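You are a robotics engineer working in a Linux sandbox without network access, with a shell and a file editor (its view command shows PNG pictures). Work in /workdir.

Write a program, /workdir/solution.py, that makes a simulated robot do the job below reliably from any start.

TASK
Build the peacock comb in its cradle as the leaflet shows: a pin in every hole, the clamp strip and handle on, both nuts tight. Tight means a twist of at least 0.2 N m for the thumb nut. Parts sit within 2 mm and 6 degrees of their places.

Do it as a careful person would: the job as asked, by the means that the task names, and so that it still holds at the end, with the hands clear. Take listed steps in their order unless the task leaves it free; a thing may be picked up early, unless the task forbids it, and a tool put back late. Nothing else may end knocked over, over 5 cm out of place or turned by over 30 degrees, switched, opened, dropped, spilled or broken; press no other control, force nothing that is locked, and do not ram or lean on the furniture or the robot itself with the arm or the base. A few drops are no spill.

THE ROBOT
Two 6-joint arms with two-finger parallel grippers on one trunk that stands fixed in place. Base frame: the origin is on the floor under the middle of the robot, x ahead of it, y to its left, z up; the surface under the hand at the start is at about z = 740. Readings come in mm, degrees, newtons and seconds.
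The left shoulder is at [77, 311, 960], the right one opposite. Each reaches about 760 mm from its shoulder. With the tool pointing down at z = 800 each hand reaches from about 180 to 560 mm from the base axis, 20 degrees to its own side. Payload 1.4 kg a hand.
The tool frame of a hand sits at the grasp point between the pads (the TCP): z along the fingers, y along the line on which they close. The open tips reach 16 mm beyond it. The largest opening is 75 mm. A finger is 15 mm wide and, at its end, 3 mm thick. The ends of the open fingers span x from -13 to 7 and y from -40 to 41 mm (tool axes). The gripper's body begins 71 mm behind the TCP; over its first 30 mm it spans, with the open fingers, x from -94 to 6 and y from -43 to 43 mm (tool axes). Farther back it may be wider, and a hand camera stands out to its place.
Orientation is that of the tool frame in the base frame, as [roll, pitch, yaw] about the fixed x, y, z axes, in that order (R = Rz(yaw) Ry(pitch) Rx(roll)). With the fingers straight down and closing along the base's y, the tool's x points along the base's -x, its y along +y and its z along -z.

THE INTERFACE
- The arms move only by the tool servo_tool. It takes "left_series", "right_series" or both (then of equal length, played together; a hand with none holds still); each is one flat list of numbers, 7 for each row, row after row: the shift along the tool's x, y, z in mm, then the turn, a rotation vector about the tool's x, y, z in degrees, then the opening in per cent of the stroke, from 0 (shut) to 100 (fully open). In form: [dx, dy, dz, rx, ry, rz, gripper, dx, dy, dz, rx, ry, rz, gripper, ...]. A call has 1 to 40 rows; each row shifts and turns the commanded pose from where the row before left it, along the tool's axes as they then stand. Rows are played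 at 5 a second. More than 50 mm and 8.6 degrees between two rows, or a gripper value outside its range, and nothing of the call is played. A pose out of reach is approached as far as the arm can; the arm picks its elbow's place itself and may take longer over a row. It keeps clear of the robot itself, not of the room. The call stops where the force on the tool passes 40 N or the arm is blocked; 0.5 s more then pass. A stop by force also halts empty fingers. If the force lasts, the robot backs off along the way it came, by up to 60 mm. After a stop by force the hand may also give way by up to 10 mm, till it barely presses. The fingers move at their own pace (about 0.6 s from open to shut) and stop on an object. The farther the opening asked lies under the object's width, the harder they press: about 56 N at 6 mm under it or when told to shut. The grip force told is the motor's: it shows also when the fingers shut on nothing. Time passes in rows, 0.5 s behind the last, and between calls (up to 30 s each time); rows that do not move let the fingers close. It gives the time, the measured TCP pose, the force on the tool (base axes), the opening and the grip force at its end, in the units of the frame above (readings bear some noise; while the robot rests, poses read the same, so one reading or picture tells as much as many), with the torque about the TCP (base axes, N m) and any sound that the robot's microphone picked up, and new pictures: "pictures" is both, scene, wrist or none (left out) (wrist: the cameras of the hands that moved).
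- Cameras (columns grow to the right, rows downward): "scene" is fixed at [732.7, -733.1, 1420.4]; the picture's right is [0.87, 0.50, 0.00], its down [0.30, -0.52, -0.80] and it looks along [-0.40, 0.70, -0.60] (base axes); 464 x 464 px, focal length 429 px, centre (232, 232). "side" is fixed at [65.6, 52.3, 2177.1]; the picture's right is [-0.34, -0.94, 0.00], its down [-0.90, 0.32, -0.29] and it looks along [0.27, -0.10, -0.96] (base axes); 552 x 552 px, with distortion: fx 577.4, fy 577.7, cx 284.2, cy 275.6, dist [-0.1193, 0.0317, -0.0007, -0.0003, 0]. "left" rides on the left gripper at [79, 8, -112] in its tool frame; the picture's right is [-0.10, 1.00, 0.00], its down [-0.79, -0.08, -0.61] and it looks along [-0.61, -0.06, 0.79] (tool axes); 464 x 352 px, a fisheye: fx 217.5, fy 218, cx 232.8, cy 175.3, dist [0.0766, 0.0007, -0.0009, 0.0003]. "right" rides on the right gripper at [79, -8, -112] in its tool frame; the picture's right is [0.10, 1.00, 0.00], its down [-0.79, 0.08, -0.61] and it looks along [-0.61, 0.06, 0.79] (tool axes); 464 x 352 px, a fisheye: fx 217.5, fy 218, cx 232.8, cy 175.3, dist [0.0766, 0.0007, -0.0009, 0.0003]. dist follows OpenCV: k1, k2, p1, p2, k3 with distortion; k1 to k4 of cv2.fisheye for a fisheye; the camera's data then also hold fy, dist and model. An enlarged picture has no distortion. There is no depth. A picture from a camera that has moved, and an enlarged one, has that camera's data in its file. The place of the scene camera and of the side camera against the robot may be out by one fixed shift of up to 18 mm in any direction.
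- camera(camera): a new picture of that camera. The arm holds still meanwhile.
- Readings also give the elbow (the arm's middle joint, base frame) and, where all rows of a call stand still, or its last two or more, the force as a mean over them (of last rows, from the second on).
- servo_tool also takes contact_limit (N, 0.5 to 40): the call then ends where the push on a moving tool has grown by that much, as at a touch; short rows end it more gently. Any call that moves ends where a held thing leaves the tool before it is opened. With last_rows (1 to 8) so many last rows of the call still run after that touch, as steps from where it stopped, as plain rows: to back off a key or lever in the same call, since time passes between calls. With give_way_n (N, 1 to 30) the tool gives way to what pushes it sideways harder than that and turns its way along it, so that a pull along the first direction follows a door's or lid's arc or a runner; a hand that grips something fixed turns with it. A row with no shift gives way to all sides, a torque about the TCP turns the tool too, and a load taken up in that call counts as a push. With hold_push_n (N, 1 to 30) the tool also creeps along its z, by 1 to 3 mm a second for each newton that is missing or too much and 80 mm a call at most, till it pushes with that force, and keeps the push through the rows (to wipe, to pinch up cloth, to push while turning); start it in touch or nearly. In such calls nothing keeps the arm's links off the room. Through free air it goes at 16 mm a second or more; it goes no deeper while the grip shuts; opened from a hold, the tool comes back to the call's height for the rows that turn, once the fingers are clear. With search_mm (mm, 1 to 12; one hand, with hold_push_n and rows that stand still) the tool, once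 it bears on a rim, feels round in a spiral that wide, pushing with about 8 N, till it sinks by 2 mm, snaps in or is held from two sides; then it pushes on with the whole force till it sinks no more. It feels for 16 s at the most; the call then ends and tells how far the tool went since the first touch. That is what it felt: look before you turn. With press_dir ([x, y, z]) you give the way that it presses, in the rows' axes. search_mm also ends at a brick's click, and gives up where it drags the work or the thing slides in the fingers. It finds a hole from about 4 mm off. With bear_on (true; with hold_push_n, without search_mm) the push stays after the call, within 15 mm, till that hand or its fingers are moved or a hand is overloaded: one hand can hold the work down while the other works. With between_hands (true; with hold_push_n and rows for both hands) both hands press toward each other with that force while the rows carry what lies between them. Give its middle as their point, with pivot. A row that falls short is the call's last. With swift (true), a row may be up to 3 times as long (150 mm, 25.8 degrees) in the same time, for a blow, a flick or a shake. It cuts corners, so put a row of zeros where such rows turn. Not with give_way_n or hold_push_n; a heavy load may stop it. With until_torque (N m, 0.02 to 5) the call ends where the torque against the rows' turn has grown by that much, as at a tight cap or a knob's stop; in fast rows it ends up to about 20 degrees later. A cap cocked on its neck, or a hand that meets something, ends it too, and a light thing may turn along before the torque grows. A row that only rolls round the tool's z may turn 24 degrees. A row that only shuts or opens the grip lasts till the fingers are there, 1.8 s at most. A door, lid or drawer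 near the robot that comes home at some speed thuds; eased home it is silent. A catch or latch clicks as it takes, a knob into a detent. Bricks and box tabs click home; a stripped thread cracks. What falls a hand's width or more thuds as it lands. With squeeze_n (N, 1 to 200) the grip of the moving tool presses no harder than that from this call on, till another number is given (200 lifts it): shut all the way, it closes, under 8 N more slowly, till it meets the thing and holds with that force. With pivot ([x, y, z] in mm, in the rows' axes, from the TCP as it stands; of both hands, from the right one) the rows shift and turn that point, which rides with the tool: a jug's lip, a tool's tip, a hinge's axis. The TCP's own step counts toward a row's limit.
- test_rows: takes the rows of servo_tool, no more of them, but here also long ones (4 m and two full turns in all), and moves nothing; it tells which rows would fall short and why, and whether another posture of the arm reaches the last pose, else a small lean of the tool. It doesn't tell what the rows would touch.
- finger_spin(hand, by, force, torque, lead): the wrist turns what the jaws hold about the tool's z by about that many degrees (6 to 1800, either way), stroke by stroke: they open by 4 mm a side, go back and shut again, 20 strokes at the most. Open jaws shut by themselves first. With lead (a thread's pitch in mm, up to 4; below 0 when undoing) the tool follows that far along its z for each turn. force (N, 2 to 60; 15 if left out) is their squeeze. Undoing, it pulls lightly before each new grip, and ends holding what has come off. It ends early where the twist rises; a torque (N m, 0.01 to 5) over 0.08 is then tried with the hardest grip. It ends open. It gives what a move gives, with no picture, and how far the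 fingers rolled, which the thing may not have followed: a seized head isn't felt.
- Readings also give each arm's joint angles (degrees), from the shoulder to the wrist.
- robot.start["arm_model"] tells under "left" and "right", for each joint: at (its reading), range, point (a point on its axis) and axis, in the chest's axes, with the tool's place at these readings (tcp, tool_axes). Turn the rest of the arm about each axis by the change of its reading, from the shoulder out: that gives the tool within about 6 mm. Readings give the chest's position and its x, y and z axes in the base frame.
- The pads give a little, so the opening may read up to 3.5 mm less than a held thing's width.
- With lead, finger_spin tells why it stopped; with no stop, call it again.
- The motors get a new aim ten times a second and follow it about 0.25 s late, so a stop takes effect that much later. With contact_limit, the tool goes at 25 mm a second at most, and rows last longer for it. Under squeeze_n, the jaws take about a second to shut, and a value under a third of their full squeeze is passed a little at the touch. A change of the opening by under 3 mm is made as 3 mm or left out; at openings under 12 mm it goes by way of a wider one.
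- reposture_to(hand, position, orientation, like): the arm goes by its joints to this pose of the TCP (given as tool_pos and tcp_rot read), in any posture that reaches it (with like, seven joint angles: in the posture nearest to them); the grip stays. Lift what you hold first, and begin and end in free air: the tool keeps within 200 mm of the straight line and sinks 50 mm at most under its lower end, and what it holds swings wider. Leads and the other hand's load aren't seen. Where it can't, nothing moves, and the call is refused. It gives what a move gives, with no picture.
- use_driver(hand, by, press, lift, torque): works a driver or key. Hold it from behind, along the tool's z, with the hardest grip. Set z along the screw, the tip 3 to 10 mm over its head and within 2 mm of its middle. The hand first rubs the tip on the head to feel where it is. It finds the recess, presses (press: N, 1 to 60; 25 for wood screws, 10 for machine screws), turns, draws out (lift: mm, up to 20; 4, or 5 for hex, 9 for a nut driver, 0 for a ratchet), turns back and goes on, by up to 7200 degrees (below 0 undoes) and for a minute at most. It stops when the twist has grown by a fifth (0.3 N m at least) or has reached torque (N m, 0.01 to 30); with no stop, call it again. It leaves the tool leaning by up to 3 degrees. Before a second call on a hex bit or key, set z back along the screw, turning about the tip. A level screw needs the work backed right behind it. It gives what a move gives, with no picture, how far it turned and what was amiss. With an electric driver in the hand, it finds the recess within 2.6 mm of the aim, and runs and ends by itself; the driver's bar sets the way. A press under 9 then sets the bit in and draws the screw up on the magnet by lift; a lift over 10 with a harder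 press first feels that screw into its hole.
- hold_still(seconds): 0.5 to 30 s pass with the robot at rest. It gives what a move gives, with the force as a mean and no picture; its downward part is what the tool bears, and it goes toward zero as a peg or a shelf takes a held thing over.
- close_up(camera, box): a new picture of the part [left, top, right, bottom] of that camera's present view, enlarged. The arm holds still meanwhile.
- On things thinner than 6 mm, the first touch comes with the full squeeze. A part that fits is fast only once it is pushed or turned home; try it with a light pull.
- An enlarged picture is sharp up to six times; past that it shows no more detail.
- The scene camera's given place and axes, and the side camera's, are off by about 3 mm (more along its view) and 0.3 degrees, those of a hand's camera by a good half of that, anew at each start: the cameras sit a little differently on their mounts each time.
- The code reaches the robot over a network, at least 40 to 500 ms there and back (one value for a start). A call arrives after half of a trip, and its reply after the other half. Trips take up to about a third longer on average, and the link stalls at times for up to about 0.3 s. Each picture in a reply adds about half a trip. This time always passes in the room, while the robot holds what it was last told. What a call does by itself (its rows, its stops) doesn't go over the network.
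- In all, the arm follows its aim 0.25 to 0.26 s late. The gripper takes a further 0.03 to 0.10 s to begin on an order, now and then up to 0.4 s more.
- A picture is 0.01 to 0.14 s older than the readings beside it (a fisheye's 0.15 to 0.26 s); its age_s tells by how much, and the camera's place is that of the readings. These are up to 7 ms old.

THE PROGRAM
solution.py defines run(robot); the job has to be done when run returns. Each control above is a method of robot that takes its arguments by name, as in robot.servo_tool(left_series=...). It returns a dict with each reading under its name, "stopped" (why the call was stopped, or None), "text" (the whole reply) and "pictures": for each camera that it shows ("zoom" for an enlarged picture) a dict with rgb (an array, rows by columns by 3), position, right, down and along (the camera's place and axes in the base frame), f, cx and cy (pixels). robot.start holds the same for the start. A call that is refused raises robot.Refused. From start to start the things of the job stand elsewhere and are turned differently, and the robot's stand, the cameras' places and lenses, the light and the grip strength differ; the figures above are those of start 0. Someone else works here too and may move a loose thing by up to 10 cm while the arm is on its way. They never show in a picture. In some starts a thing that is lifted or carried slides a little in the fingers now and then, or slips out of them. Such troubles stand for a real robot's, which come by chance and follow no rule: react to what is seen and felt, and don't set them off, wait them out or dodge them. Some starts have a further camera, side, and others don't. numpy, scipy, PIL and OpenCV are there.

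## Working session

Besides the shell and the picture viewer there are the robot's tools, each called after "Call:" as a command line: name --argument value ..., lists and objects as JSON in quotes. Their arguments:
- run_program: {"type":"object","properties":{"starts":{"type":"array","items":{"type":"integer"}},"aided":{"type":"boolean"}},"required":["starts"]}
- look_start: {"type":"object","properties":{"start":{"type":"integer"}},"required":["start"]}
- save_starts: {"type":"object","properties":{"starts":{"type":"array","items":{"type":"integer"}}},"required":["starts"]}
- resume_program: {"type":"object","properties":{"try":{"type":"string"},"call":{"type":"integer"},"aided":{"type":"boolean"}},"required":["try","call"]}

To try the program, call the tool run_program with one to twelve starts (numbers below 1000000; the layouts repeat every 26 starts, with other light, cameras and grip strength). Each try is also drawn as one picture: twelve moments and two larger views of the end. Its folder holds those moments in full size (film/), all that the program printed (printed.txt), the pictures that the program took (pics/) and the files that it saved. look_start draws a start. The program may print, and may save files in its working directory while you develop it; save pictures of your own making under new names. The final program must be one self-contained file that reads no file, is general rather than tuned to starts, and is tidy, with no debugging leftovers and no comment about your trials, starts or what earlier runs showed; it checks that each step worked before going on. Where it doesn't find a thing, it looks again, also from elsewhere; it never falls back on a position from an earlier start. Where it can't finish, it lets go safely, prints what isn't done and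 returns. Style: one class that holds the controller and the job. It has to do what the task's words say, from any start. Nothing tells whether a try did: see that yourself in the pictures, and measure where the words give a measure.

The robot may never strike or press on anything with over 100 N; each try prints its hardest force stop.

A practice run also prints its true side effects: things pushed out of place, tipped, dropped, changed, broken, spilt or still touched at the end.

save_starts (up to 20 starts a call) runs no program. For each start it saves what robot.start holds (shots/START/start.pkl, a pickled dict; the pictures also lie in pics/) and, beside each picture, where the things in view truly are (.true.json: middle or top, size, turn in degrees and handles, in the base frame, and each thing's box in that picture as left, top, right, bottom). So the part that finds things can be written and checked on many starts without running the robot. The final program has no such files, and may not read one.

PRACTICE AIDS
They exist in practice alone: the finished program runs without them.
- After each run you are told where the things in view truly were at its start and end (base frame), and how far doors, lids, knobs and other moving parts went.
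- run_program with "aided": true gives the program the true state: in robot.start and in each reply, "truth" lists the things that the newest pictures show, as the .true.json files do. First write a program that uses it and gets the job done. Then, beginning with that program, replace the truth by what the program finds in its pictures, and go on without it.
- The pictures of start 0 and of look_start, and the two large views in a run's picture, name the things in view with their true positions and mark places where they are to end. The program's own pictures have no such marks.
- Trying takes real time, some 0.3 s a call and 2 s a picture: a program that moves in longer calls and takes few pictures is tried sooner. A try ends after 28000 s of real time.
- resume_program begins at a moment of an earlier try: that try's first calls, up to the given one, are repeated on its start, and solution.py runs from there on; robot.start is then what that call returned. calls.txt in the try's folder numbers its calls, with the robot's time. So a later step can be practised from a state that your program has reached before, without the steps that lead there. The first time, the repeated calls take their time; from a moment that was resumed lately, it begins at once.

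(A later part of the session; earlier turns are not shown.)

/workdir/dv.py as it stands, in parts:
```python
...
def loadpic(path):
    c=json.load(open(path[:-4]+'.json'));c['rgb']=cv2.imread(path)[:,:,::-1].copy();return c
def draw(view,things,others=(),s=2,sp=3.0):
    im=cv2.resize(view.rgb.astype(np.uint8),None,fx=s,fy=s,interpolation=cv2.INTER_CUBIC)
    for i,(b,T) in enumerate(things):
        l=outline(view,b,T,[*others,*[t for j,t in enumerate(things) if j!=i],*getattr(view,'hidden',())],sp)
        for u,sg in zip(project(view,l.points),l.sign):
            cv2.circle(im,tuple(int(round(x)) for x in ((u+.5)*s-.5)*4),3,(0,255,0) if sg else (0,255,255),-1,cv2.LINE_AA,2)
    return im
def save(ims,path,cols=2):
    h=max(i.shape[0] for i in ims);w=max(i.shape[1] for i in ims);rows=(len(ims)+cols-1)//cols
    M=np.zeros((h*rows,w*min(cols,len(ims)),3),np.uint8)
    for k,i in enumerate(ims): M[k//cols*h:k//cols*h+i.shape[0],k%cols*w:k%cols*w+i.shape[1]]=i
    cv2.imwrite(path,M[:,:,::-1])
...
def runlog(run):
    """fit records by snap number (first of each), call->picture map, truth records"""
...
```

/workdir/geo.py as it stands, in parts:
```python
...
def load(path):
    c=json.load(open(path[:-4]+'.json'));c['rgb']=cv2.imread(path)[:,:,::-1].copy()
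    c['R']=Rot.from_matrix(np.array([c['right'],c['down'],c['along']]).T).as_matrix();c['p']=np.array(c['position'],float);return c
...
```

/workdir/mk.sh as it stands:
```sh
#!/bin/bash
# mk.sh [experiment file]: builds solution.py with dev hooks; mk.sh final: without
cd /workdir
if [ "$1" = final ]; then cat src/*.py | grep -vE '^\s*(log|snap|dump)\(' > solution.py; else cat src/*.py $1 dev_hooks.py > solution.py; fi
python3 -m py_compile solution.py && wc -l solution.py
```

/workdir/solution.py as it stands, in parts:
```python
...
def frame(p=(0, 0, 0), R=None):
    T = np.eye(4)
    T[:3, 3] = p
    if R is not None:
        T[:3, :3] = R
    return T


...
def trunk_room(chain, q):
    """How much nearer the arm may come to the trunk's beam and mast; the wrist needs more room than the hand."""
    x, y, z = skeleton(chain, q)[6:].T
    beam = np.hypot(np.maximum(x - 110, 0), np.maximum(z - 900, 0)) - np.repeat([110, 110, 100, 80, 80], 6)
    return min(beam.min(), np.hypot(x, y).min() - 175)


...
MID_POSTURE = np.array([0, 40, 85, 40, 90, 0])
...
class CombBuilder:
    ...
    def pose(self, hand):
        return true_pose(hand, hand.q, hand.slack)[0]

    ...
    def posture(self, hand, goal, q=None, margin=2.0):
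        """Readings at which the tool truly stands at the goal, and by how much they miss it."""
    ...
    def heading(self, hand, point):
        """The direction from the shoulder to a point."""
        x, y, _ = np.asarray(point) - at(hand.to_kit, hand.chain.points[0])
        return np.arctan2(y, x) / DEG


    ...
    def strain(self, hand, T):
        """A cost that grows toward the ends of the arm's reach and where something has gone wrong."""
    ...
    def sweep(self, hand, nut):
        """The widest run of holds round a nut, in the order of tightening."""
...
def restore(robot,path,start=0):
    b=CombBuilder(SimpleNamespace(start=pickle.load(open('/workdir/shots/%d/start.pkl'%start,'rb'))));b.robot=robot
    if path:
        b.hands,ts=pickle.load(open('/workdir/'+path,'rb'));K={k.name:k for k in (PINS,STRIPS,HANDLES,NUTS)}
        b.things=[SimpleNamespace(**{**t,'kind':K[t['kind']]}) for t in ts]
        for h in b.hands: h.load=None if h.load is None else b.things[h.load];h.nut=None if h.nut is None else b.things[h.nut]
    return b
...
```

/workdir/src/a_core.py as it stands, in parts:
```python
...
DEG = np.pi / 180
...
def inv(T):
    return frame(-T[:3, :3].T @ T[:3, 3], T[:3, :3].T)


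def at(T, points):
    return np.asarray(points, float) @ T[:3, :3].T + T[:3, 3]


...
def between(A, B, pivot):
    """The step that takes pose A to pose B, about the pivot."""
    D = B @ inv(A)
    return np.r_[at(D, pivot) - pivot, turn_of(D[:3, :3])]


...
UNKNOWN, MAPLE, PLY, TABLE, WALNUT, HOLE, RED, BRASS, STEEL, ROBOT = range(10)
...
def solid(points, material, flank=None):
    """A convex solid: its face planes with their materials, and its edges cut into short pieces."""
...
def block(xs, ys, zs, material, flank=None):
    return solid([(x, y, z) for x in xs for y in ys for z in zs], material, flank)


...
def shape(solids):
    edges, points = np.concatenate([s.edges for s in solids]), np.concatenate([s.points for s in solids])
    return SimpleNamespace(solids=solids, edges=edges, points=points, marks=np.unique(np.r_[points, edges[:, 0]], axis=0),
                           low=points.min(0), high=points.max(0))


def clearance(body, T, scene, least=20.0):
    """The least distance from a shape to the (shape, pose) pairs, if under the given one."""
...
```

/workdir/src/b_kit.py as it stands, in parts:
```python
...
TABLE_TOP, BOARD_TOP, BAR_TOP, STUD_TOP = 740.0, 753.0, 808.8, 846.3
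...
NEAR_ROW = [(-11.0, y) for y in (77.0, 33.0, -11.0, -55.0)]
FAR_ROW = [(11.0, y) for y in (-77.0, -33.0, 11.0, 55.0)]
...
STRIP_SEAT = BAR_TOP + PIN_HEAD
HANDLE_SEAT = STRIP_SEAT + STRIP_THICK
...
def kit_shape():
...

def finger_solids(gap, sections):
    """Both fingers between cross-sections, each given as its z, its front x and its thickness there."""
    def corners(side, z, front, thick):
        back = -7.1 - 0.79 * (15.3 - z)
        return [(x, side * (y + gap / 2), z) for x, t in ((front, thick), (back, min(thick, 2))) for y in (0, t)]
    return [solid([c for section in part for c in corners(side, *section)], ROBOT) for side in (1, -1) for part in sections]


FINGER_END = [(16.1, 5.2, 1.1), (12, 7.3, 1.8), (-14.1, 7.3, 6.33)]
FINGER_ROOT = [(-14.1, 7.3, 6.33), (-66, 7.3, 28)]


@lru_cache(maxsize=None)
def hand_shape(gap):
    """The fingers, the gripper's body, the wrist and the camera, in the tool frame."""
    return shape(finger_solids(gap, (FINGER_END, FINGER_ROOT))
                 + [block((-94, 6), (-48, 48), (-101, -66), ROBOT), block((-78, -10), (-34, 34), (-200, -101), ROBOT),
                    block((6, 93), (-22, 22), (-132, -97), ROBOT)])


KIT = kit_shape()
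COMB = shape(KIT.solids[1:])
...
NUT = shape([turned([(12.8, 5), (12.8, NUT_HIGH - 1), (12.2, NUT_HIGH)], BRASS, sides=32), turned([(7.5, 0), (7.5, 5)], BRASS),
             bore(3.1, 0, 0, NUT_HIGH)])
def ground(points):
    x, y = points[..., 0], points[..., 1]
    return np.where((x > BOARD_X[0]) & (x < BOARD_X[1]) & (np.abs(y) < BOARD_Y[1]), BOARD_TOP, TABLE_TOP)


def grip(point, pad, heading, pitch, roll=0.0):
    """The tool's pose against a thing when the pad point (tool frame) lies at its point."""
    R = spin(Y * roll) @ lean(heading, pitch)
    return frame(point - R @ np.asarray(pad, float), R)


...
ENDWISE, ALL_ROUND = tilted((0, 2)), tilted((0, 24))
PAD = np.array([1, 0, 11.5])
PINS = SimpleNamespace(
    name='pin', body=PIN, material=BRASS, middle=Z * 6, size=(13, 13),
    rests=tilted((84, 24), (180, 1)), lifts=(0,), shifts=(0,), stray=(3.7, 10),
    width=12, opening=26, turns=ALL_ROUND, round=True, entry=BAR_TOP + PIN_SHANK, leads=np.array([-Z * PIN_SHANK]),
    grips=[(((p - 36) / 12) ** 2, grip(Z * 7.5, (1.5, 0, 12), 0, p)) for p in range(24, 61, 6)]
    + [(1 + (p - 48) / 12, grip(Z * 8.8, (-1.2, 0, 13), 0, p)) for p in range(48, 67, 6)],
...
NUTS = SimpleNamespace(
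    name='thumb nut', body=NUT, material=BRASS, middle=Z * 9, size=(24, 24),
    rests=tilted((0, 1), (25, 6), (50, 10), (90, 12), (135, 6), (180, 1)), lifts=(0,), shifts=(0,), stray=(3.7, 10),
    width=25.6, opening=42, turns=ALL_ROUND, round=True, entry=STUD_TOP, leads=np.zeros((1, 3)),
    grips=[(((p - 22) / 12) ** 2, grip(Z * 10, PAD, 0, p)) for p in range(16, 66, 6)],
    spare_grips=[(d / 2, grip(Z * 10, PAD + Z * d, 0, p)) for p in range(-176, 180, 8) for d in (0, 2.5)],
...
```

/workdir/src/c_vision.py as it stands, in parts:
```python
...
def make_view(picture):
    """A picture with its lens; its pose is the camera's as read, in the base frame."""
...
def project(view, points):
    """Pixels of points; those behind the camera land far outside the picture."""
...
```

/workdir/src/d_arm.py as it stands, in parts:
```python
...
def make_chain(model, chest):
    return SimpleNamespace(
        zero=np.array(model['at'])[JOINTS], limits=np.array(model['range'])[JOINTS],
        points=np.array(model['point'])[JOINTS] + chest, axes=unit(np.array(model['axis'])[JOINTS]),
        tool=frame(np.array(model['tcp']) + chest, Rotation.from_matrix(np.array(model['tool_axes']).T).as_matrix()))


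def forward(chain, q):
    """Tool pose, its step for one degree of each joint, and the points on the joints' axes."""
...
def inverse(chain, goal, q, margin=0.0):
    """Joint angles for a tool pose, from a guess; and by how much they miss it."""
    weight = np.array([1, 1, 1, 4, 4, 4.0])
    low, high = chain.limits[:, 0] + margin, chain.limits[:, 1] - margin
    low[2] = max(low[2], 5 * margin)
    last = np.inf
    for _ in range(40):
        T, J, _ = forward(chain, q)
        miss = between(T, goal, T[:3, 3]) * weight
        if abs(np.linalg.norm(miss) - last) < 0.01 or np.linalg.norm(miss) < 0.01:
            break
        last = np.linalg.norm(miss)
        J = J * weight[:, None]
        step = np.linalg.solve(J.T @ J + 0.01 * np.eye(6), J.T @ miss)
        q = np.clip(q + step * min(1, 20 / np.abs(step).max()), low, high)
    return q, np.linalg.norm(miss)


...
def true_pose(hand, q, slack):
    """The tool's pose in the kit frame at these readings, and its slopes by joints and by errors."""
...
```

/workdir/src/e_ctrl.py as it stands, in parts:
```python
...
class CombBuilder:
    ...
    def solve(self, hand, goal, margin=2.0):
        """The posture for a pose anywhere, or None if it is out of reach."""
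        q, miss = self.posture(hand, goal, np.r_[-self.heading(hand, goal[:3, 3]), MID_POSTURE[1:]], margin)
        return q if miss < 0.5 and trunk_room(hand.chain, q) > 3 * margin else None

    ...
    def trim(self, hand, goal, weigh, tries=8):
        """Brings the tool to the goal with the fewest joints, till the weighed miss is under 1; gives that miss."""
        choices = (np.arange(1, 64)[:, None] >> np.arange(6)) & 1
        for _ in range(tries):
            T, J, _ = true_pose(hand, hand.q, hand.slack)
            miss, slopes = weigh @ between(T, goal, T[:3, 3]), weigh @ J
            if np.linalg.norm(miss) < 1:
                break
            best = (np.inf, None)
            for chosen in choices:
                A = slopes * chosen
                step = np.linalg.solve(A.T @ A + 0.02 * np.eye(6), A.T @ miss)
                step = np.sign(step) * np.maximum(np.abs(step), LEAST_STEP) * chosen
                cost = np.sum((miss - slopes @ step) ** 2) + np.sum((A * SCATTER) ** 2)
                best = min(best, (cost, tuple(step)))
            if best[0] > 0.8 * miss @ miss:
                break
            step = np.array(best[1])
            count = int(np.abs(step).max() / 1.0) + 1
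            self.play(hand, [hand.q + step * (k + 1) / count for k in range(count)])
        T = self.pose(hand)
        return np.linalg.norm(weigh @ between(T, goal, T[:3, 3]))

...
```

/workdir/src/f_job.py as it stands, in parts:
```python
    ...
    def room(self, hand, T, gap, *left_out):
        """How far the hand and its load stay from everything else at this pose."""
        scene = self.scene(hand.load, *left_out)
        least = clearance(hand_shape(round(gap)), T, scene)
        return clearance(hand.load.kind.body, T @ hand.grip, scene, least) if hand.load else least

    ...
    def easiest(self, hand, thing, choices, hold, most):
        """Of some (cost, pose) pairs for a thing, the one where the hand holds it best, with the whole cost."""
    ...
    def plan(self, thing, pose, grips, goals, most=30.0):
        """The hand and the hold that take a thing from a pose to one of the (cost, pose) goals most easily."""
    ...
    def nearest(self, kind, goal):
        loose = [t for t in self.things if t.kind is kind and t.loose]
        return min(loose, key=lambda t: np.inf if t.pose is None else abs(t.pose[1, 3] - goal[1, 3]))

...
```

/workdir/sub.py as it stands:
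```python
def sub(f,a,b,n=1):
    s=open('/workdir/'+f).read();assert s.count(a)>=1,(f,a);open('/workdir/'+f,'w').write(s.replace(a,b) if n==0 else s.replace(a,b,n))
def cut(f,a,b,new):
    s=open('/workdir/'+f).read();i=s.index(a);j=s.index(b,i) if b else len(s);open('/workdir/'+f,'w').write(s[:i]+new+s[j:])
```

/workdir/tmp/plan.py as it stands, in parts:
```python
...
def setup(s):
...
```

```bash
cd /workdir; cat > tmp/ex9.py <<'EOF'
exec(open('/workdir/dv.py').read())
L=runlog('029_start34');ims=[]
for sn in (144,40,4):
  for s in range(sn,sn+6):
    r=L.fits[s][0]
    if len(r['views'])==2: break
  w=r['views'][1];n=max(k for k in L.pics if k<w['n'] and w['hand'] in L.pics[k])
  v=make_view(loadpic(L.pics[n]));z=make_view(loadpic(L.pics[w['n']]));v.pose=w['pose']@inv(z.pose)@v.pose;v.hidden=[]
  g,P=w['hidden'][1];im=draw(v,[(hand_shape(round(g)),P)],s=4,sp=1.5);u=project(v,at(P,[(-40,0,-40)]))[0]*4
  x,y=np.clip(u.astype(int)-300,0,None);ims.append(im[y:y+600,x:x+600]);print(s,n,g,P[:3,2])
save(ims,'/workdir/tmp/m.jpg',3)
EOF
python3 tmp/ex9.py
```

```text
144 752 24.0 [ 0.56  0.28 -0.78]
40 81 10.0 [ 0.49  0.28 -0.82]
4 25 10.0 [ 0.51 -0.29 -0.81]
```

View /workdir/tmp/m.jpg

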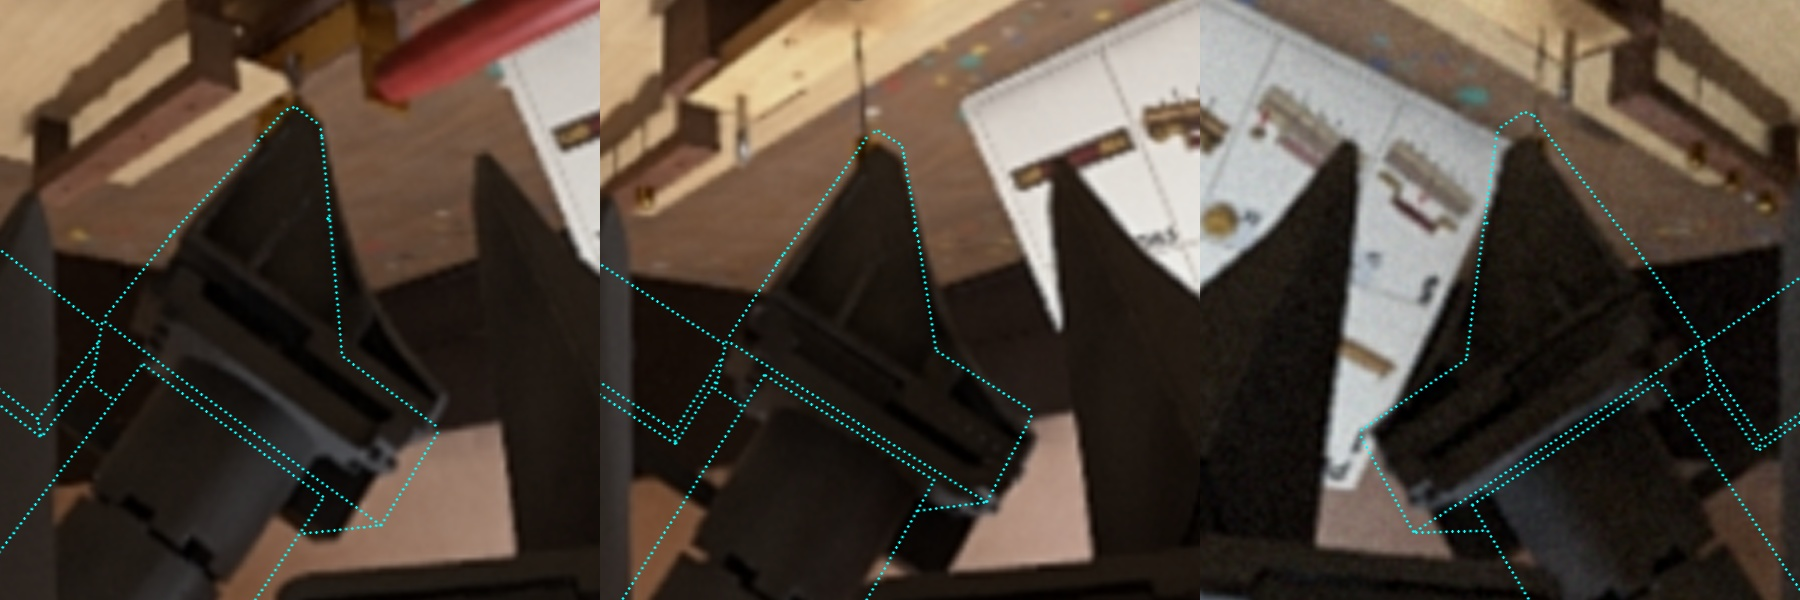

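```bash
cd /workdir; cat > tmp/ex10.py <<'EOF'
import os;os.chdir('/workdir/tmp')
exec(open('/workdir/solution.py').read())
b=restore(None,'runs/029_start34/state_769.pkl',8)
h=b.hands[1];nut=h.nut;print(nut.pose[:3,3],h.error.reshape(7,6))
holds=b.sweep(h,nut)
for dz in (0,10,25):
    G=frame(nut.pose[:3,3]+Z*dz)@holds[0]
    q,miss=b.posture(h,G,np.r_[-b.heading(h,G[:3,3]),MID_POSTURE[1:]],2);print(dz,q,miss,trunk_room(h.chain,q),b.strain(h,G))
print(h.chain.limits.T,len(holds),h.troubles)
EOF
python3 tmp/ex10.py
```

```text
[  -0.39 -107.62  837.85] [[  0.21  -0.32  -0.05  -3.98  -0.63  -5.75]
 [  0.     0.05   0.02   0.16   0.3    0.  ]
 [ -0.14  -0.02  -0.02   0.    -0.05  -0.03]
 [ -0.05   0.01   0.03  -0.05  -0.13   0.07]
 [-12.65   0.96   2.17  -0.34  -0.73  -0.72]
 [  1.24  -0.57  -2.69  -0.1   -0.34   0.02]
 [ -0.12  -0.33  -0.    -0.03  -0.02  -0.  ]]
0 [ 21.38  51.08  59.68  59.28  65.88 -52.68] 0.0003515789152306778 166.52389627530965 1.6178180217677083
10 [ 21.37  50.77  57.96  61.32  65.88 -52.69] 0.00045221222390603153 166.95838189429088 1.8653466310567437
25 [ 21.04 116.    10.    86.    63.85 -56.  ] 392.8354939421776 79.94354446007196 inf
[[-148.  -88.    2.  -88.    2. -118.]
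 [ 173.  118.  175.   88.  178.  118.]] 15 [array([ 34.66,  41.9 ,  86.83,  26.92, 106.03,  36.72])]
```

```bash
cd /workdir; cat > tmp/ik.py <<'EOF'
exec(open('/workdir/dv.py').read())
S=pickle.load(open('/workdir/shots/8/start.pkl','rb'));chain=make_chain(S['arm_model']['right'],np.array(S['chest position']))
def inv2(chain, goal, q, margin, lam, cap):
    weight = np.array([1, 1, 1, 4, 4, 4.0])
    low, high = chain.limits[:, 0] + margin, chain.limits[:, 1] - margin
    low[2] = max(low[2], 5 * margin)
    last = np.inf
    for n in range(40):
        T, J, _ = forward(chain, q)
        miss = between(T, goal, T[:3, 3]) * weight
        if abs(np.linalg.norm(miss) - last) < 0.01 or np.linalg.norm(miss) < 0.01:
            break
        last = np.linalg.norm(miss)
        J = J * weight[:, None]
        step = np.linalg.solve(J.T @ J + (0.01+lam*last**2) * np.eye(6), J.T @ miss)
        q = np.clip(q + step * min(1, cap / np.abs(step).max()), low, high)
    return q, np.linalg.norm(miss),n
rng=np.random.default_rng(0);G=[]
while len(G)<1500:
    q=rng.uniform([-70,-20,25,-80,15,-112],[70,90,150,82,165,112]);T=forward(chain,q)[0]
    if T[2,2]<-0.15 and 745<T[2,3]<1020 and T[0,3]>250: G.append((q,T))
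for lam,cap in ((0,20),(5e-5,20),(1.5e-4,20),(1.5e-4,99),(3e-4,99),(6e-4,99)):
    R=[]
    for q,T in G:
        x,y,_=T[:3,3]-chain.points[0];r=inv2(chain,T,np.r_[-np.arctan2(y,x)/DEG,MID_POSTURE[1:]],2,lam,cap);R.append((r[1]>0.5,r[2],np.abs(r[0]-q).max()>1))
    R=np.array(R,float);print(lam,cap,'fail %.3f iters %.1f other %.3f'%tuple(R.mean(0)))
bad=[q for (q,T),r in zip(G,R) if r[0]];print(np.array(bad[:10]).round())
EOF
python3 tmp/ik.py
```

```text
0 20 fail 0.045 iters 9.6 other 0.045
5e-05 20 fail 0.051 iters 8.6 other 0.051
0.00015 20 fail 0.051 iters 8.9 other 0.051
0.00015 99 fail 0.051 iters 8.1 other 0.051
0.0003 99 fail 0.052 iters 9.8 other 0.052
0.0006 99 fail 0.053 iters 12.6 other 0.053
[[ 53.  36.  68.  81.  62. -71.]
 [-57.  44.  50.  51.  88. 109.]
 [ 69.  66.  86. -12. 147. -93.]
 [ 48.  34. 129. -53.  37. -59.]
 [-31.  70.  65. -24. 148.  93.]
 [-67.  28. 140. -65.  69.  91.]
 [ 65.  78.  30.  -5.  44. -44.]
 [ 70.  77.  44. -20.  76. -99.]
 [-54.  46.  88.  57. 112.  91.]
 [-67.  61. 125.  58.  44.  90.]]
```

```bash
cd /workdir; cat >> tmp/ik.py <<'EOF'
print(chain.axes.round(2),chain.zero,make_chain(S['arm_model']['left'],np.array(S['chest position'])).axes[0])
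for lam,cap in ((0,20),(5e-5,20),(1.5e-4,20),(1.5e-4,99)):
    R=[]
    for q,T in G:
        x,y,_=T[:3,3]-chain.points[0];r=inv2(chain,T,np.r_[np.arctan2(y,x)/DEG*chain.axes[0,2],MID_POSTURE[1:]],2,lam,cap);R.append((r[1]>0.5,r[2],np.abs(r[0]-q).max()>1))
    R=np.array(R,float);print(lam,cap,'fail %.3f iters %.1f other %.3f'%tuple(R.mean(0)))
EOF
sed -i 's/^for lam,cap in ((0,20),(5e-5,20),(1.5e-4,20),(1.5e-4,99),(3e-4,99),(6e-4,99)):/for lam,cap in ((0,20),):/' tmp/ik.py; python3 tmp/ik.py | tail -11
```

```text
 [-67.  61. 125.  58.  44.  90.]]
[[ 0.    0.    1.  ]
 [ 0.52  0.85  0.  ]
 [ 0.52  0.85  0.  ]
 [ 0.52  0.85  0.  ]
 [-0.85  0.52 -0.01]
 [ 0.   -0.01 -1.  ]] [-31.5    5.01  92.52  82.07  90.62 -30.92] [ 0.  0. -1.]
0 20 fail 0.009 iters 6.4 other 0.009
5e-05 20 fail 0.000 iters 6.2 other 0.000
0.00015 20 fail 0.000 iters 6.4 other 0.000
0.00015 99 fail 0.000 iters 5.7 other 0.000
```

```bash
cd /workdir; cat > /tmp/ed.py <<'EOF'
exec(open('sub.py').read())
sub('src/d_arm.py',"""        step = np.linalg.solve(J.T @ J + 0.01 * np.eye(6), J.T @ miss)
        q = np.clip(q + step * min(1, 20 / np.abs(step).max()), low, high)
""","""        q = np.clip(q + np.linalg.solve(J.T @ J + (0.01 + 1.5e-4 * last ** 2) * np.eye(6), J.T @ miss), low, high)
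""")
sub('src/e_ctrl.py',"""        q, miss = self.posture(hand, goal, np.r_[-self.heading(hand, goal[:3, 3]), MID_POSTURE[1:]], margin)
""","""        facing = self.heading(hand, goal[:3, 3]) * hand.chain.axes[0, 2]
        q, miss = self.posture(hand, goal, np.r_[facing, MID_POSTURE[1:]], margin)
""")
sub('src/e_ctrl.py',"""        for _ in range(tries):
            T, J, _ = true_pose(hand, hand.q, hand.slack)
            miss, slopes = weigh @ between(T, goal, T[:3, 3]), weigh @ J
            if np.linalg.norm(miss) < 1:
                break
""","""        misses, drag = [], hand.drag.copy()
        for _ in range(tries):
            T, J, _ = true_pose(hand, hand.q, hand.slack)
            miss, slopes = weigh @ between(T, goal, T[:3, 3]), weigh @ J
            misses.append(np.linalg.norm(miss))
            if misses[-1] < 1:
                break
            if len(misses) > 3 and min(misses[-3:]) > max(2, 0.8 * misses[-4]):
                # Something is in the way, so the lag just learnt was no friction.
                hand.drag = drag
                break
""")
cut('src/b_kit.py','def finger_solids(','KIT = kit_shape()','''def finger_solids(gap, sections):
    """Both fingers between cross-sections, each given as its z, its front and back x and its thickness in front."""
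    def corners(side, z, front, back, thick):
        return [(x, side * (y + gap / 2), z) for x, t in ((front, thick), (back, min(thick, 2))) for y in (0, t)]
    return [solid([c for section in part for c in corners(side, *section)], ROBOT) for side in (1, -1) for part in sections]


FINGER_END = [(16.1, 5.2, -6.5, 1.1), (12, 7.3, -9.7, 1.8), (-14.1, 7.3, -30.3, 6.33)]
FINGER_ROOT = [(-14.1, 7.3, -30.3, 6.33), (-66, 7.3, -71.3, 28)]
FINGER_BRACE = [(-14.1, 7.3, -34, 6.33), (-66, 7.3, -100, 28)]


@lru_cache(maxsize=None)
def hand_shape(gap):
    """The fingers, the gripper's body, the wrist and the camera, in the tool frame."""
    return shape(finger_solids(gap, (FINGER_END, FINGER_BRACE))
                 + [block((-98, 6), (-48, 48), (-101, -66), ROBOT), block((-78, -10), (-34, 34), (-200, -101), ROBOT),
                    block((6, 93), (-22, 22), (-132, -97), ROBOT)])


''')
EOF
python3 /tmp/ed.py; ./mk.sh; for s in 26 31; do grep -B12 "not where" runs/029_start$s/dev.txt | grep -E "MOVED|measure|wide|PLAN|^#" | sed 's/  */ /g' | cut -c1-170 | tail -5; done; cat tmp/plan.py; (python3 tmp/plan.py pchts 5 3 > tmp/o1.txt & python3 tmp/plan.py pchts 8 9 1 > tmp/o2.txt; wait); cat tmp/o1.txt tmp/o2.txt | cut -c1-200
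```

```text
1578 solution.py
 MOVED thumb nut [464.0, 15.0, 760.0] 125.0 0
 look#381 l wide [-0.41 0.3 -0.5 -0.06 0.06 -0.03] found 0.66 n 585 
#381 l t627 rows 16 at [-84.4 -44.8 814.8] err [ 1.6 -0.2 0.5 -0.4 0.1 -0.3] dq [ 17.3 48.2 -41. 6.9 20.9 41.6] F [-2.6, 3.1, 0.3] [-0.05, 0.0, -0.04] gap 42.1 0.1
 wide [-84.56 -46.09 753.43] merit 0.02 for 0.01
 measure thumb nut [-84.56 -46.09 753.43] [ 0.09 -0.03 1. ] moved [-1. 0.39 -0. 0.96 0.9 -0.06] found 0.02 n 198 1 merit 0.02
 MOVED thumb nut [502.0, 193.0, 760.0] -111.0 0
 look#552 r wide [-0.31 -0.15 0.37 -0.09 -0.06 -0.05] found 0.60 n 550 
#552 r t1118 rows 30 at [-45.6 182.3 817.4] err [-0.4 0. 4.3 0. -0.5 -0.1] dq [ 76.6 56.4 -31.8 -47.9 2.8 23. ] F [0.8, 0.1, 2.1] [-0.04, 0.03, 0.02] gap 42.1 0.0
 wide [-42.63 188.18 753.42] merit 0.00 for 0.00
 measure thumb nut [-42.85 187.96 753.42] [0.06 0.01 1. ] moved [-0.12 0.08 -0. 0. 0.03 -0. ] found 0.00 n 189 1 merit 0.00
import json,pickle,glob,time,sys
exec(''.join(open(f).read() for f in sorted(glob.glob('/workdir/src/*.py'))))
np.set_printoptions(precision=2,suppress=True,linewidth=220)
log=print
def snap(*a): pass
def setup(s):
    st=pickle.load(open('/workdir/shots/%d/start.pkl'%s,'rb'));b=CombBuilder(SimpleNamespace(start=st))
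    tr={}
    for f in glob.glob('/workdir/shots/%d/pics/*true.json'%s):
        j=json.load(open(f))
        for t in (j if isinstance(j,list) else j['things']): tr[(t['name'],tuple(t['centre']))]=t
    y0=[t for t in tr.values() if t['name']=='clamp strip'][0]['centre'][1]-200
    for h in b.hands: h.to_kit=frame((-511,-y0,0))
    b.things[0].pose=frame((-105,200,761));k=2
    for t in tr.values():
        c=np.array(t['centre'])-(511,y0,0)
        if t['name']=='comb handle':
            R=spin(Z*(t['yaw']+90))@spin(Y*t['tilt']*(t['tilt']>10)*SG);b.things[1].pose=frame(c-R@(Z*22),R)
        if t['name']=='thumb nut':
            R=spin(-Y*t['tilt']);b.things[k].pose=frame(c-R@(Z*7.5),R);k+=1
    if s==1: b.things[1].pose=pickle.load(open('/workdir/tmp/h1.pkl','rb'))
    return b,y0
SG=1
def show(tag,w,t0):
    if not w: print('  ',tag,'NONE','%.1fs'%(time.time()-t0));return
    print('  ',tag,w.hand.name,'%.1f'%w.cost,'pick',(w.start@w.hold)[:3,2],'put',(w.goal@w.hold)[:3,2],'x',(w.start@w.hold)[:3,0].round(1),(w.goal@w.hold)[:3,0].round(1),'at',w.goal[:3,3].round(),w.goal[:3,2],'%.1fs'%(time.time()-t0))
if __name__=='__main__':
  for s in map(int,sys.argv[2:]):
    b,y0=setup(s);print('START',s,y0)
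    for hole in NEAR_ROW+FAR_ROW:
        g=frame((*hole,BAR_TOP));t=b.nearest(PINS,g)
        if 'p' in sys.argv[1]:
            t0=time.time();show('pin %d'%t.pose[1,3],b.plan_direct(t,t.pose,g),t0)
        t.pose=g;t.loose=False
    for K,g in ((STRIPS,frame(Z*STRIP_SEAT)),(HANDLES,frame(Z*HANDLE_SEAT)),(NUTS,frame((0,108,838))),(NUTS,frame((0,-108,838)))):
        t=b.nearest(K,g)
        if t.pose is None: print('  missing',K.name);continue
        if K.name[0] in sys.argv[1]:
          for k in range(3):
            t0=time.time();w=b.plan_direct(t,t.pose,g);show('%s %s tilt %.0f'%(K.name,t.pose[:2,3].round(),np.arccos(t.pose[2,2])/DEG),w,t0)
            if w and w.cost<=5: break
            direct=w
            t0=time.time()
            try: w=b.plan_detour(t,g,direct.cost-3 if direct else 60)
            except Unfinished as e: print('   FAIL',e,time.time()-t0);break
            show('  detour',w,t0)
            if not w: break
            P=w.goal
            if P[2,2]>0.85: R=spin(Z*np.arctan2(-P[0,1],P[1,1])/DEG);t.pose=lying(K,R,np.r_[at(P,K.middle)[:2],753])
            else: t.pose=P
        t.pose=g;t.loose=False
        if K is NUTS and 's' in sys.argv[1]:
            t.pose=frame(g[:3,3]*(1,1,0)+Z*NUT_SEAT);t0=time.time();b.sweep(b.hands[int(g[1,3]<0)],t);print('   %.1fs'%(time.time()-t0))
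START 5 -70.0
   pin 200 left 0.9 pick [ 0.57 -0.15 -0.81] put [ 0.51 -0.29 -0.81] x [-0.8  0.2 -0.6] [-0.7  0.4 -0.6] at [-11.  77. 809.] [0. 0. 1.] 0.9s
   pin 242 left 0.9 pick [ 0.57 -0.15 -0.81] put [ 0.51 -0.29 -0.81] x [-0.8  0.2 -0.6] [-0.7  0.4 -0.6] at [-11.  33. 809.] [0. 0. 1.] 0.9s
   pin -200 right 0.9 pick [ 0.59  0.   -0.81] put [ 0.51  0.29 -0.81] x [-0.8  0.  -0.6] [-0.7 -0.4 -0.6] at [-11. -11. 809.] [0. 0. 1.] 0.8s
   pin -242 right 0.9 pick [ 0.59  0.   -0.81] put [ 0.57  0.15 -0.81] x [-0.8  0.  -0.6] [-0.8 -0.2 -0.6] at [-11. -55. 809.] [0. 0. 1.] 0.8s
   pin -284 right 0.9 pick [ 0.59  0.   -0.81] put [ 0.57  0.15 -0.81] x [-0.8  0.  -0.6] [-0.8 -0.2 -0.6] at [ 11. -77. 809.] [0. 0. 1.] 0.8s
   pin -326 right 0.9 pick [ 0.57 -0.15 -0.81] put [ 0.51  0.29 -0.81] x [-0.8  0.2 -0.6] [-0.7 -0.4 -0.6] at [ 11. -33. 809.] [0. 0. 1.] 0.8s
   pin 284 left 1.2 pick [ 0.65 -0.17 -0.74] put [ 0.47 -0.47 -0.74] x [-0.7  0.2 -0.7] [-0.5  0.5 -0.7] at [ 11.  11. 809.] [0. 0. 1.] 1.5s
   pin 326 left 0.9 pick [ 0.59  0.   -0.81] put [ 0.51 -0.29 -0.81] x [-0.8  0.  -0.6] [-0.7  0.4 -0.6] at [ 11.  55. 809.] [0. 0. 1.] 0.9s
   clamp strip [-105.  200.] tilt 0 right 2.9 pick [-0.    0.59 -0.81] put [-0.    0.59 -0.81] x [ 0.  -0.8 -0.6] [ 0.  -0.8 -0.6] at [  0.   0. 821.] [0. 0. 1.] 0.6s
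   handle [-175. -221.] tilt 0 right 1.9 pick [ 0.36  0.31 -0.88] put [ 0.24  0.41 -0.88] x [-0.2 -0.9 -0.4] [ 0.1 -0.9 -0.4] at [  0.   0. 829.] [0. 0. 1.] 0.6s
   thumb nut [-188.  133.] tilt 90 NONE 0.0s
     detour right 1.5 pick [ 0.17  0.   -0.98] put [-0.   -0.45 -0.89] x [-1.   0.  -0.2] [-0.  -0.9  0.5] at [-105.  -83.  761.] [-0.  -0.8  0.6] 14.8s
   thumb nut [-105.  -83.] tilt 53 right 3.2 pick [ 0.14  0.34 -0.93] put [ 0.48  0.28 -0.83] x [-0.2  0.9  0.3] [-0.7 -0.4 -0.6] at [  0. 108. 838.] [0. 0. 1.] 0.7s
SWEEP left 3.6830701890601594 13 [ 0.45  0.14 -0.88]
   1.0s
   thumb nut [-42. 188.] tilt 0 right 1.6 pick [ 0.4   0.4  -0.83] put [ 0.54  0.14 -0.83] x [-0.6 -0.6 -0.6] [-0.8 -0.2 -0.6] at [   0. -108.  838.] [0. 0. 1.] 1.5s
SWEEP right 6.244364046241256 18 [ 0.02  0.37 -0.93]
   1.1s
START 3 30.0
   pin 200 left 0.9 pick [ 0.57 -0.15 -0.81] put [ 0.51 -0.29 -0.81] x [-0.8  0.2 -0.6] [-0.7  0.4 -0.6] at [-11.  77. 809.] [0. 0. 1.] 1.0s
   pin 242 left 0.9 pick [ 0.59  0.   -0.81] put [ 0.51 -0.29 -0.81] x [-0.8  0.  -0.6] [-0.7  0.4 -0.6] at [-11.  33. 809.] [0. 0. 1.] 0.9s
   pin -200 right 0.9 pick [ 0.57  0.15 -0.81] put [ 0.51  0.29 -0.81] x [-0.8 -0.2 -0.6] [-0.7 -0.4 -0.6] at [-11. -11. 809.] [0. 0. 1.] 1.1s
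   pin -242 right 0.9 pick [ 0.57  0.15 -0.81] put [ 0.51  0.29 -0.81] x [-0.8 -0.2 -0.6] [-0.7 -0.4 -0.6] at [-11. -55. 809.] [0. 0. 1.] 1.0s
   pin -284 right 0.9 pick [ 0.59  0.   -0.81] put [ 0.57  0.15 -0.81] x [-0.8  0.  -0.6] [-0.8 -0.2 -0.6] at [ 11. -77. 809.] [0. 0. 1.] 0.9s
   pin -326 right 0.9 pick [ 0.59  0.   -0.81] put [ 0.51  0.29 -0.81] x [-0.8  0.  -0.6] [-0.7 -0.4 -0.6] at [ 11. -33. 809.] [0. 0. 1.] 0.9s
   pin 284 left 0.9 pick [ 0.59  0.   -0.81] put [ 0.51 -0.29 -0.81] x [-0.8  0.  -0.6] [-0.7  0.4 -0.6] at [ 11.  11. 809.] [0. 0. 1.] 0.9s
   pin 326 left 0.9 pick [ 0.59  0.   -0.81] put [ 0.51 -0.29 -0.81] x [-0.8  0.  -0.6] [-0.7  0.4 -0.6] at [ 11.  55. 809.] [0. 0. 1.] 0.9s
   clamp strip [-105.  200.] tilt 0 left 4.4 pick [ 0.   -0.59 -0.81] put [ 0.   -0.59 -0.81] x [-0.   0.8 -0.6] [-0.   0.8 -0.6] at [  0.   0. 821.] [0. 0. 1.] 1.1s
   handle [ -75. -355.] tilt 0 right 3.2 pick [-0.22 -0.5  -0.84] put [ 0.22  0.5  -0.84] x [-0.1  0.9 -0.5] [ 0.1 -0.9 -0.5] at [  0.   0. 829.] [0. 0. 1.] 1.6s
   thumb nut [-163.  230.] tilt 0 left 0.0 pick [ 0.36 -0.1  -0.93] put [ 0.36 -0.1  -0.93] x [-0.9  0.2 -0.4] [-0.9  0.2 -0.4] at [  0. 108. 838.] [0. 0. 1.] 0.3s
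SWEEP left 5.918463592514107 17 [ 0.27  0.26 -0.93]
   1.0s
   thumb nut [-174. -154.] tilt 0 right 0.3 pick [ 0.41  0.23 -0.88] put [ 0.41  0.23 -0.88] x [-0.8 -0.4 -0.5] [-0.8 -0.4 -0.5] at [   0. -108.  838.] [0. 0. 1.] 1.1s
SWEEP right 4.691368633861597 15 [ 0.06  0.47 -0.88]
   1.0s
START 8 30.0
   pin 200 left 0.9 pick [ 0.57 -0.15 -0.81] put [ 0.51 -0.29 -0.81] x [-0.8  0.2 -0.6] [-0.7  0.4 -0.6] at [-11.  77. 809.] [0. 0. 1.] 0.9s
   pin 242 left 0.9 pick [ 0.59  0.   -0.81] put [ 0.51 -0.29 -0.81] x [-0.8  0.  -0.6] [-0.7  0.4 -0.6] at [-11.  33. 809.] [0. 0. 1.] 0.8s
   pin -200 right 0.9 pick [ 0.57  0.15 -0.81] put [ 0.51  0.29 -0.81] x [-0.8 -0.2 -0.6] [-0.7 -0.4 -0.6] at [-11. -11. 809.] [0. 0. 1.] 1.0s
   pin -242 right 0.9 pick [ 0.57  0.15 -0.81] put [ 0.51  0.29 -0.81] x [-0.8 -0.2 -0.6] [-0.7 -0.4 -0.6] at [-11. -55. 809.] [0. 0. 1.] 0.9s
   pin -284 right 0.9 pick [ 0.59  0.   -0.81] put [ 0.57  0.15 -0.81] x [-0.8  0.  -0.6] [-0.8 -0.2 -0.6] at [ 11. -77. 809.] [0. 0. 1.] 0.9s
   pin -326 right 0.9 pick [ 0.59  0.   -0.81] put [ 0.51  0.29 -0.81] x [-0.8  0.  -0.6] [-0.7 -0.4 -0.6] at [ 11. -33. 809.] [0. 0. 1.] 0.9s
   pin 284 left 0.9 pick [ 0.59  0.   -0.81] put [ 0.51 -0.29 -0.81] x [-0.8  0.  -0.6] [-0.7  0.4 -0.6] at [ 11.  11. 809.] [0. 0. 1.] 0.8s
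   pin 326 left 0.9 pick [ 0.59  0.   -0.81] put [ 0.51 -0.29 -0.81] x [-0.8  0.  -0.6] [-0.7  0.4 -0.6] at [ 11.  55. 809.] [0. 0. 1.] 0.9s
   clamp strip [-105.  200.] tilt 0 left 4.4 pick [ 0.   -0.59 -0.81] put [ 0.   -0.59 -0.81] x [-0.   0.8 -0.6] [-0.   0.8 -0.6] at [  0.   0. 821.] [0. 0. 1.] 1.0s
   handle [-124. -316.] tilt 0 right 2.0 pick [ 0.48  0.26 -0.84] put [ 0.22  0.5  -0.84] x [-0.4 -0.8 -0.5] [ 0.1 -0.9 -0.5] at [  0.   0. 829.] [0. 0. 1.] 0.7s
   thumb nut [-185.  -22.] tilt 48 right 14.1 pick [ 0.15  0.17 -0.97] put [ 0.32  0.56 -0.77] x [ 1.  -0.2  0.1] [-0.4 -0.7 -0.6] at [  0. 108. 838.] [0. 0. 1.] 0.4s
     detour left 1.8 pick [ 0.14  0.   -0.99] put [ 0.    0.53 -0.85] x [-1.   0.  -0.1] [0.  0.8 0.5] at [-105.  179.  755.] [0.   0.14 0.99] 10.7s
   thumb nut [-105.  180.] tilt 0 left 0.0 pick [ 0.36 -0.1  -0.93] put [ 0.36 -0.1  -0.93] x [-0.9  0.2 -0.4] [-0.9  0.2 -0.4] at [  0. 108. 838.] [0. 0. 1.] 0.3s
SWEEP left 5.9197938152774405 17 [ 0.27  0.26 -0.93]
   1.1s
   thumb nut [-45. -59.] tilt 0 right 2.4 pick [ 0.62  0.17 -0.77] put [ 0.56  0.32 -0.77] x [-0.7 -0.2 -0.6] [-0.7 -0.4 -0.6] at [   0. -108.  838.] [0. 0. 1.] 1.8s
SWEEP right 4.6996278526404565 15 [ 0.06  0.47 -0.88]
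   1.1s
START 9 80.0
   pin 200 left 0.9 pick [ 0.59  0.   -0.81] put [ 0.57 -0.15 -0.81] x [-0.8  0.  -0.6] [-0.8  0.2 -0.6] at [-11.  77. 809.] [0. 0. 1.] 0.9s
   pin 242 left 0.9 pick [ 0.59  0.   -0.81] put [ 0.51 -0.29 -0.81] x [-0.8  0.  -0.6] [-0.7  0.4 -0.6] at [-11.  33. 809.] [0. 0. 1.] 0.9s
   pin -200 right 1.1 pick [ 0.57  0.15 -0.81] put [ 0.42  0.42 -0.81] x [-0.8 -0.2 -0.6] [-0.6 -0.6 -0.6] at [-11. -11. 809.] [0. 0. 1.] 1.8s
   pin -242 right 0.9 pick [ 0.57  0.15 -0.81] put [ 0.51  0.29 -0.81] x [-0.8 -0.2 -0.6] [-0.7 -0.4 -0.6] at [-11. -55. 809.] [0. 0. 1.] 1.0s
   pin -284 right 1.0 pick [ 0.57  0.15 -0.81] put [ 0.57  0.15 -0.81] x [-0.8 -0.2 -0.6] [-0.8 -0.2 -0.6] at [ 11. -77. 809.] [0. 0. 1.] 1.0s
   pin -326 right 1.2 pick [ 0.67  0.   -0.74] put [ 0.58  0.33 -0.74] x [-0.7  0.  -0.7] [-0.6 -0.4 -0.7] at [ 11. -33. 809.] [0. 0. 1.] 1.6s
   pin 284 left 0.9 pick [ 0.57  0.15 -0.81] put [ 0.51 -0.29 -0.81] x [-0.8 -0.2 -0.6] [-0.7  0.4 -0.6] at [ 11.  11. 809.] [0. 0. 1.] 0.9s
   pin 326 left 0.9 pick [ 0.57  0.15 -0.81] put [ 0.57 -0.15 -0.81] x [-0.8 -0.2 -0.6] [-0.8  0.2 -0.6] at [ 11.  55. 809.] [0. 0. 1.] 0.9s
   clamp strip [-105.  200.] tilt 0 left 3.4 pick [ 0.   -0.5  -0.87] put [ 0.   -0.5  -0.87] x [-0.   0.9 -0.5] [-0.   0.9 -0.5] at [  0.   0. 821.] [0. 0. 1.] 0.6s
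   handle [ -66. -315.] tilt 0 right 3.4 pick [ 0.67  0.29 -0.68] put [ 0.68  0.26 -0.68] x [ 0.2 -1.  -0.2] [ 0.2 -1.  -0.2] at [  0.   0. 829.] [0. 0. 1.] 2.0s
   thumb nut [-194.   -1.] tilt 0 NONE 0.3s
     detour left 0.8 pick [ 0.14  0.   -0.99] put [ 0.14  0.   -0.99] x [-1.   0.  -0.1] [-1.   0.  -0.1] at [-105.  180.  754.] [0. 0. 1.] 12.2s
   thumb nut [-105.  180.] tilt 0 left 0.0 pick [ 0.37  0.   -0.93] put [ 0.36 -0.1  -0.93] x [-0.9  0.  -0.4] [-0.9  0.2 -0.4] at [  0. 108. 838.] [0. 0. 1.] 0.3s
SWEEP left 6.28238815624959 18 [ 0.24  0.29 -0.93]
   1.0s
   thumb nut [-175.  234.] tilt 0 left 2.0 pick [ 0.48  0.28 -0.83] put [ 0.54 -0.14 -0.83] x [-0.7 -0.4 -0.6] [-0.8  0.2 -0.6] at [   0. -108.  838.] [0. 0. 1.] 1.2s
SWEEP right 3.40892722202084 13 [ 0.09  0.46 -0.88]
   1.1s
START 1 -20.0
   pin 200 left 0.9 pick [ 0.57 -0.15 -0.81] put [ 0.51 -0.29 -0.81] x [-0.8  0.2 -0.6] [-0.7  0.4 -0.6] at [-11.  77. 809.] [0. 0. 1.] 0.9s
   pin 242 left 0.9 pick [ 0.57 -0.15 -0.81] put [ 0.51 -0.29 -0.81] x [-0.8  0.2 -0.6] [-0.7  0.4 -0.6] at [-11.  33. 809.] [0. 0. 1.] 0.9s
   pin -200 right 0.9 pick [ 0.57  0.15 -0.81] put [ 0.51  0.29 -0.81] x [-0.8 -0.2 -0.6] [-0.7 -0.4 -0.6] at [-11. -11. 809.] [0. 0. 1.] 0.9s
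   pin -242 right 0.9 pick [ 0.59  0.   -0.81] put [ 0.51  0.29 -0.81] x [-0.8  0.  -0.6] [-0.7 -0.4 -0.6] at [-11. -55. 809.] [0. 0. 1.] 0.9s
   pin -284 right 0.9 pick [ 0.59  0.   -0.81] put [ 0.57  0.15 -0.81] x [-0.8  0.  -0.6] [-0.8 -0.2 -0.6] at [ 11. -77. 809.] [0. 0. 1.] 0.9s
   pin -326 right 0.9 pick [ 0.59  0.   -0.81] put [ 0.51  0.29 -0.81] x [-0.8  0.  -0.6] [-0.7 -0.4 -0.6] at [ 11. -33. 809.] [0. 0. 1.] 0.8s
   pin 284 left 0.9 pick [ 0.59  0.   -0.81] put [ 0.51 -0.29 -0.81] x [-0.8  0.  -0.6] [-0.7  0.4 -0.6] at [ 11.  11. 809.] [0. 0. 1.] 0.9s
   pin 326 left 0.9 pick [ 0.59  0.   -0.81] put [ 0.51 -0.29 -0.81] x [-0.8  0.  -0.6] [-0.7  0.4 -0.6] at [ 11.  55. 809.] [0. 0. 1.] 0.9s
   clamp strip [-105.  200.] tilt 0 right 4.7 pick [-0.    0.67 -0.74] put [-0.    0.67 -0.74] x [ 0.  -0.7 -0.7] [ 0.  -0.7 -0.7] at [  0.   0. 821.] [0. 0. 1.] 1.3s
   handle [ -58. -411.] tilt 117 NONE 0.0s
     detour right 2.4 pick [ 0.02  0.12 -0.99] put [ 0.24 -0.   -0.97] x [-1.   0.1 -0. ] [ 0. -1.  0.] at [-139.  -90.  770.] [ 0.99 -0.   -0.1 ] 7.3s
   handle [-139.  -90.] tilt 96 right 5.8 pick [-0.27  0.26 -0.93] put [ 0.95  0.26 -0.17] x [-0.1 -1.  -0.2] [ 0.3 -1.  -0. ] at [  0.   0. 829.] [0. 0. 1.] 0.2s
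     detour NONE 6.1s
   thumb nut [-175.  222.] tilt 0 left 0.3 pick [ 0.36 -0.1  -0.93] put [ 0.32 -0.19 -0.93] x [-0.9  0.2 -0.4] [-0.8  0.5 -0.4] at [  0. 108. 838.] [0. 0. 1.] 0.8s
SWEEP left 5.07462639465411 17 [ 0.37  0.29 -0.88]
   0.9s
   thumb nut [ -16. -183.] tilt 0 right 0.4 pick [ 0.36 -0.1  -0.93] put [ 0.36  0.1  -0.93] x [-0.9  0.2 -0.4] [-0.9 -0.2 -0.4] at [   0. -108.  838.] [0. 0. 1.] 0.6s
SWEEP right 5.810253516066855 17 [ 0.03  0.37 -0.93]
   0.9s
```

```bash
cd /workdir; cat > tmp/map.py <<'EOF'
__name__='x';exec(open('/workdir/tmp/plan.py').read())
log=lambda *a:None
s=int(sys.argv[1]);b,y0=setup(s)
for hole in NEAR_ROW+FAR_ROW:
    g=frame((*hole,BAR_TOP));t=b.nearest(PINS,g);t.pose=g;t.loose=False
b.things[0].pose=frame(Z*STRIP_SEAT);b.things[1].pose=frame(Z*HANDLE_SEAT);b.things[3].pose=None
t=b.things[2];g=frame((0,108,838));print('y0',y0,'columns y=-400..400 step 50; digit = cost of best take+lay at a lay-by or direct')
for x in (90,60,20,-10,-30,-45,-60,-90):
    row=''
    for y in range(-400,401,50):
        t.pose=frame((x,y,753))
        if clearance(NUT,frame((x,y,753.5)),[(COMB,np.eye(4))])<0.4: row+=' #';continue
        best=min(c+b.easiest(h,t,[(0,t.pose@frame(R=R)) for R in ALL_ROUND],hold,30.)[0] for c,hold in NUTS.spare_grips[42:62:2] for h in b.hands)
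        row+=' '+('X' if best>=30 else '+' if best>9.5 else '%d'%round(best))
    print('%4d'%x,row,flush=True)
EOF
(python3 tmp/map.py 5 > tmp/o1.txt & python3 tmp/map.py 9 > tmp/o2.txt; wait); cat tmp/o1.txt tmp/o2.txt
```

```text
y0 -70.0 columns y=-400..400 step 50; digit = cost of best take+lay at a lay-by or direct
  90  0 0 0 0 0 0 0 4 6 X 4 0 0 0 0 0 0
  60  0 0 1 1 1 1 3 X X X X 1 1 1 1 0 0
  20  0 # 1 1 1 1 # X X X # 4 1 1 1 # 0
 -10  0 0 0 0 0 X # X X X # X 0 0 0 0 0
 -30  0 0 0 0 0 0 # X X X # 0 0 0 0 0 0
 -45  0 0 0 0 0 0 0 0 0 0 0 0 0 0 0 0 0
 -60  0 0 0 0 0 0 0 0 0 0 0 0 0 0 0 0 0
 -90  0 0 0 0 0 0 0 0 0 0 0 0 0 0 0 0 0
y0 80.0 columns y=-400..400 step 50; digit = cost of best take+lay at a lay-by or direct
  90  0 0 0 0 0 0 5 X 6 3 0 0 0 0 0 0 0
  60  0 0 1 1 2 1 X X X X 2 1 1 1 1 0 0
  20  0 # 1 1 1 4 # X X X # 1 1 1 1 # 0
 -10  0 0 0 0 0 X # X X X # X 0 0 0 0 0
 -30  0 0 0 0 0 0 # X X X # 0 0 0 0 0 0
 -45  0 0 0 0 0 0 0 0 0 0 0 0 0 0 0 0 0
 -60  0 0 0 0 0 0 0 0 0 0 0 0 0 0 0 0 0
 -90  0 0 0 0 0 0 0 0 0 0 0 0 0 0 0 0 0
```

```bash
cd /workdir; cat > tmp/map2.py <<'EOF'
__name__='x';exec(open('/workdir/tmp/plan.py').read())
b,y0=setup(5)
for hole in NEAR_ROW+FAR_ROW:
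    g=frame((*hole,BAR_TOP));t=b.nearest(PINS,g);t.pose=g;t.loose=False
b.things[0].pose=frame(Z*STRIP_SEAT);b.things[1].pose=frame(Z*HANDLE_SEAT);b.things[3].pose=None
t=b.things[2];t.pose=frame((-30,0,753));C=hand_shape(42).points
for p in range(24,73,8):
    T=t.pose@grip(Z*10,PAD,0,p);P=at(T,C)
    print(p,'room %.1f'%b.room(b.hands[1],T,42,t),'ground %.1f'%(P[:,2]-ground(P)-0.15*(14-C[:,2])).min(),C[(P[:,2]-ground(P)-0.15*(14-C[:,2])).argmin()],b.strain(b.hands[1],T))
EOF
python3 tmp/map2.py
```

```text
24 room -12.2 ground 4.4 [ 5.2 21.  16.1] 0.15606807895118538
32 room -5.5 ground 4.2 [ 5.2 21.  16.1] 0.2054767044453145
40 room -2.8 ground 4.1 [ 5.2 21.  16.1] 0.26953587547021707
48 room 3.8 ground -2.4 [ 93. -22. -97.] 0.3474247613050796
56 room -5.6 ground -22.2 [ 93. -22. -97.] 0.43613247236079183
64 room -13.1 ground -41.8 [ 93. -22. -97.] 0.529861784269021
72 room -19.9 ground -60.6 [ 93. -22. -97.] 0.6199031450645064
```

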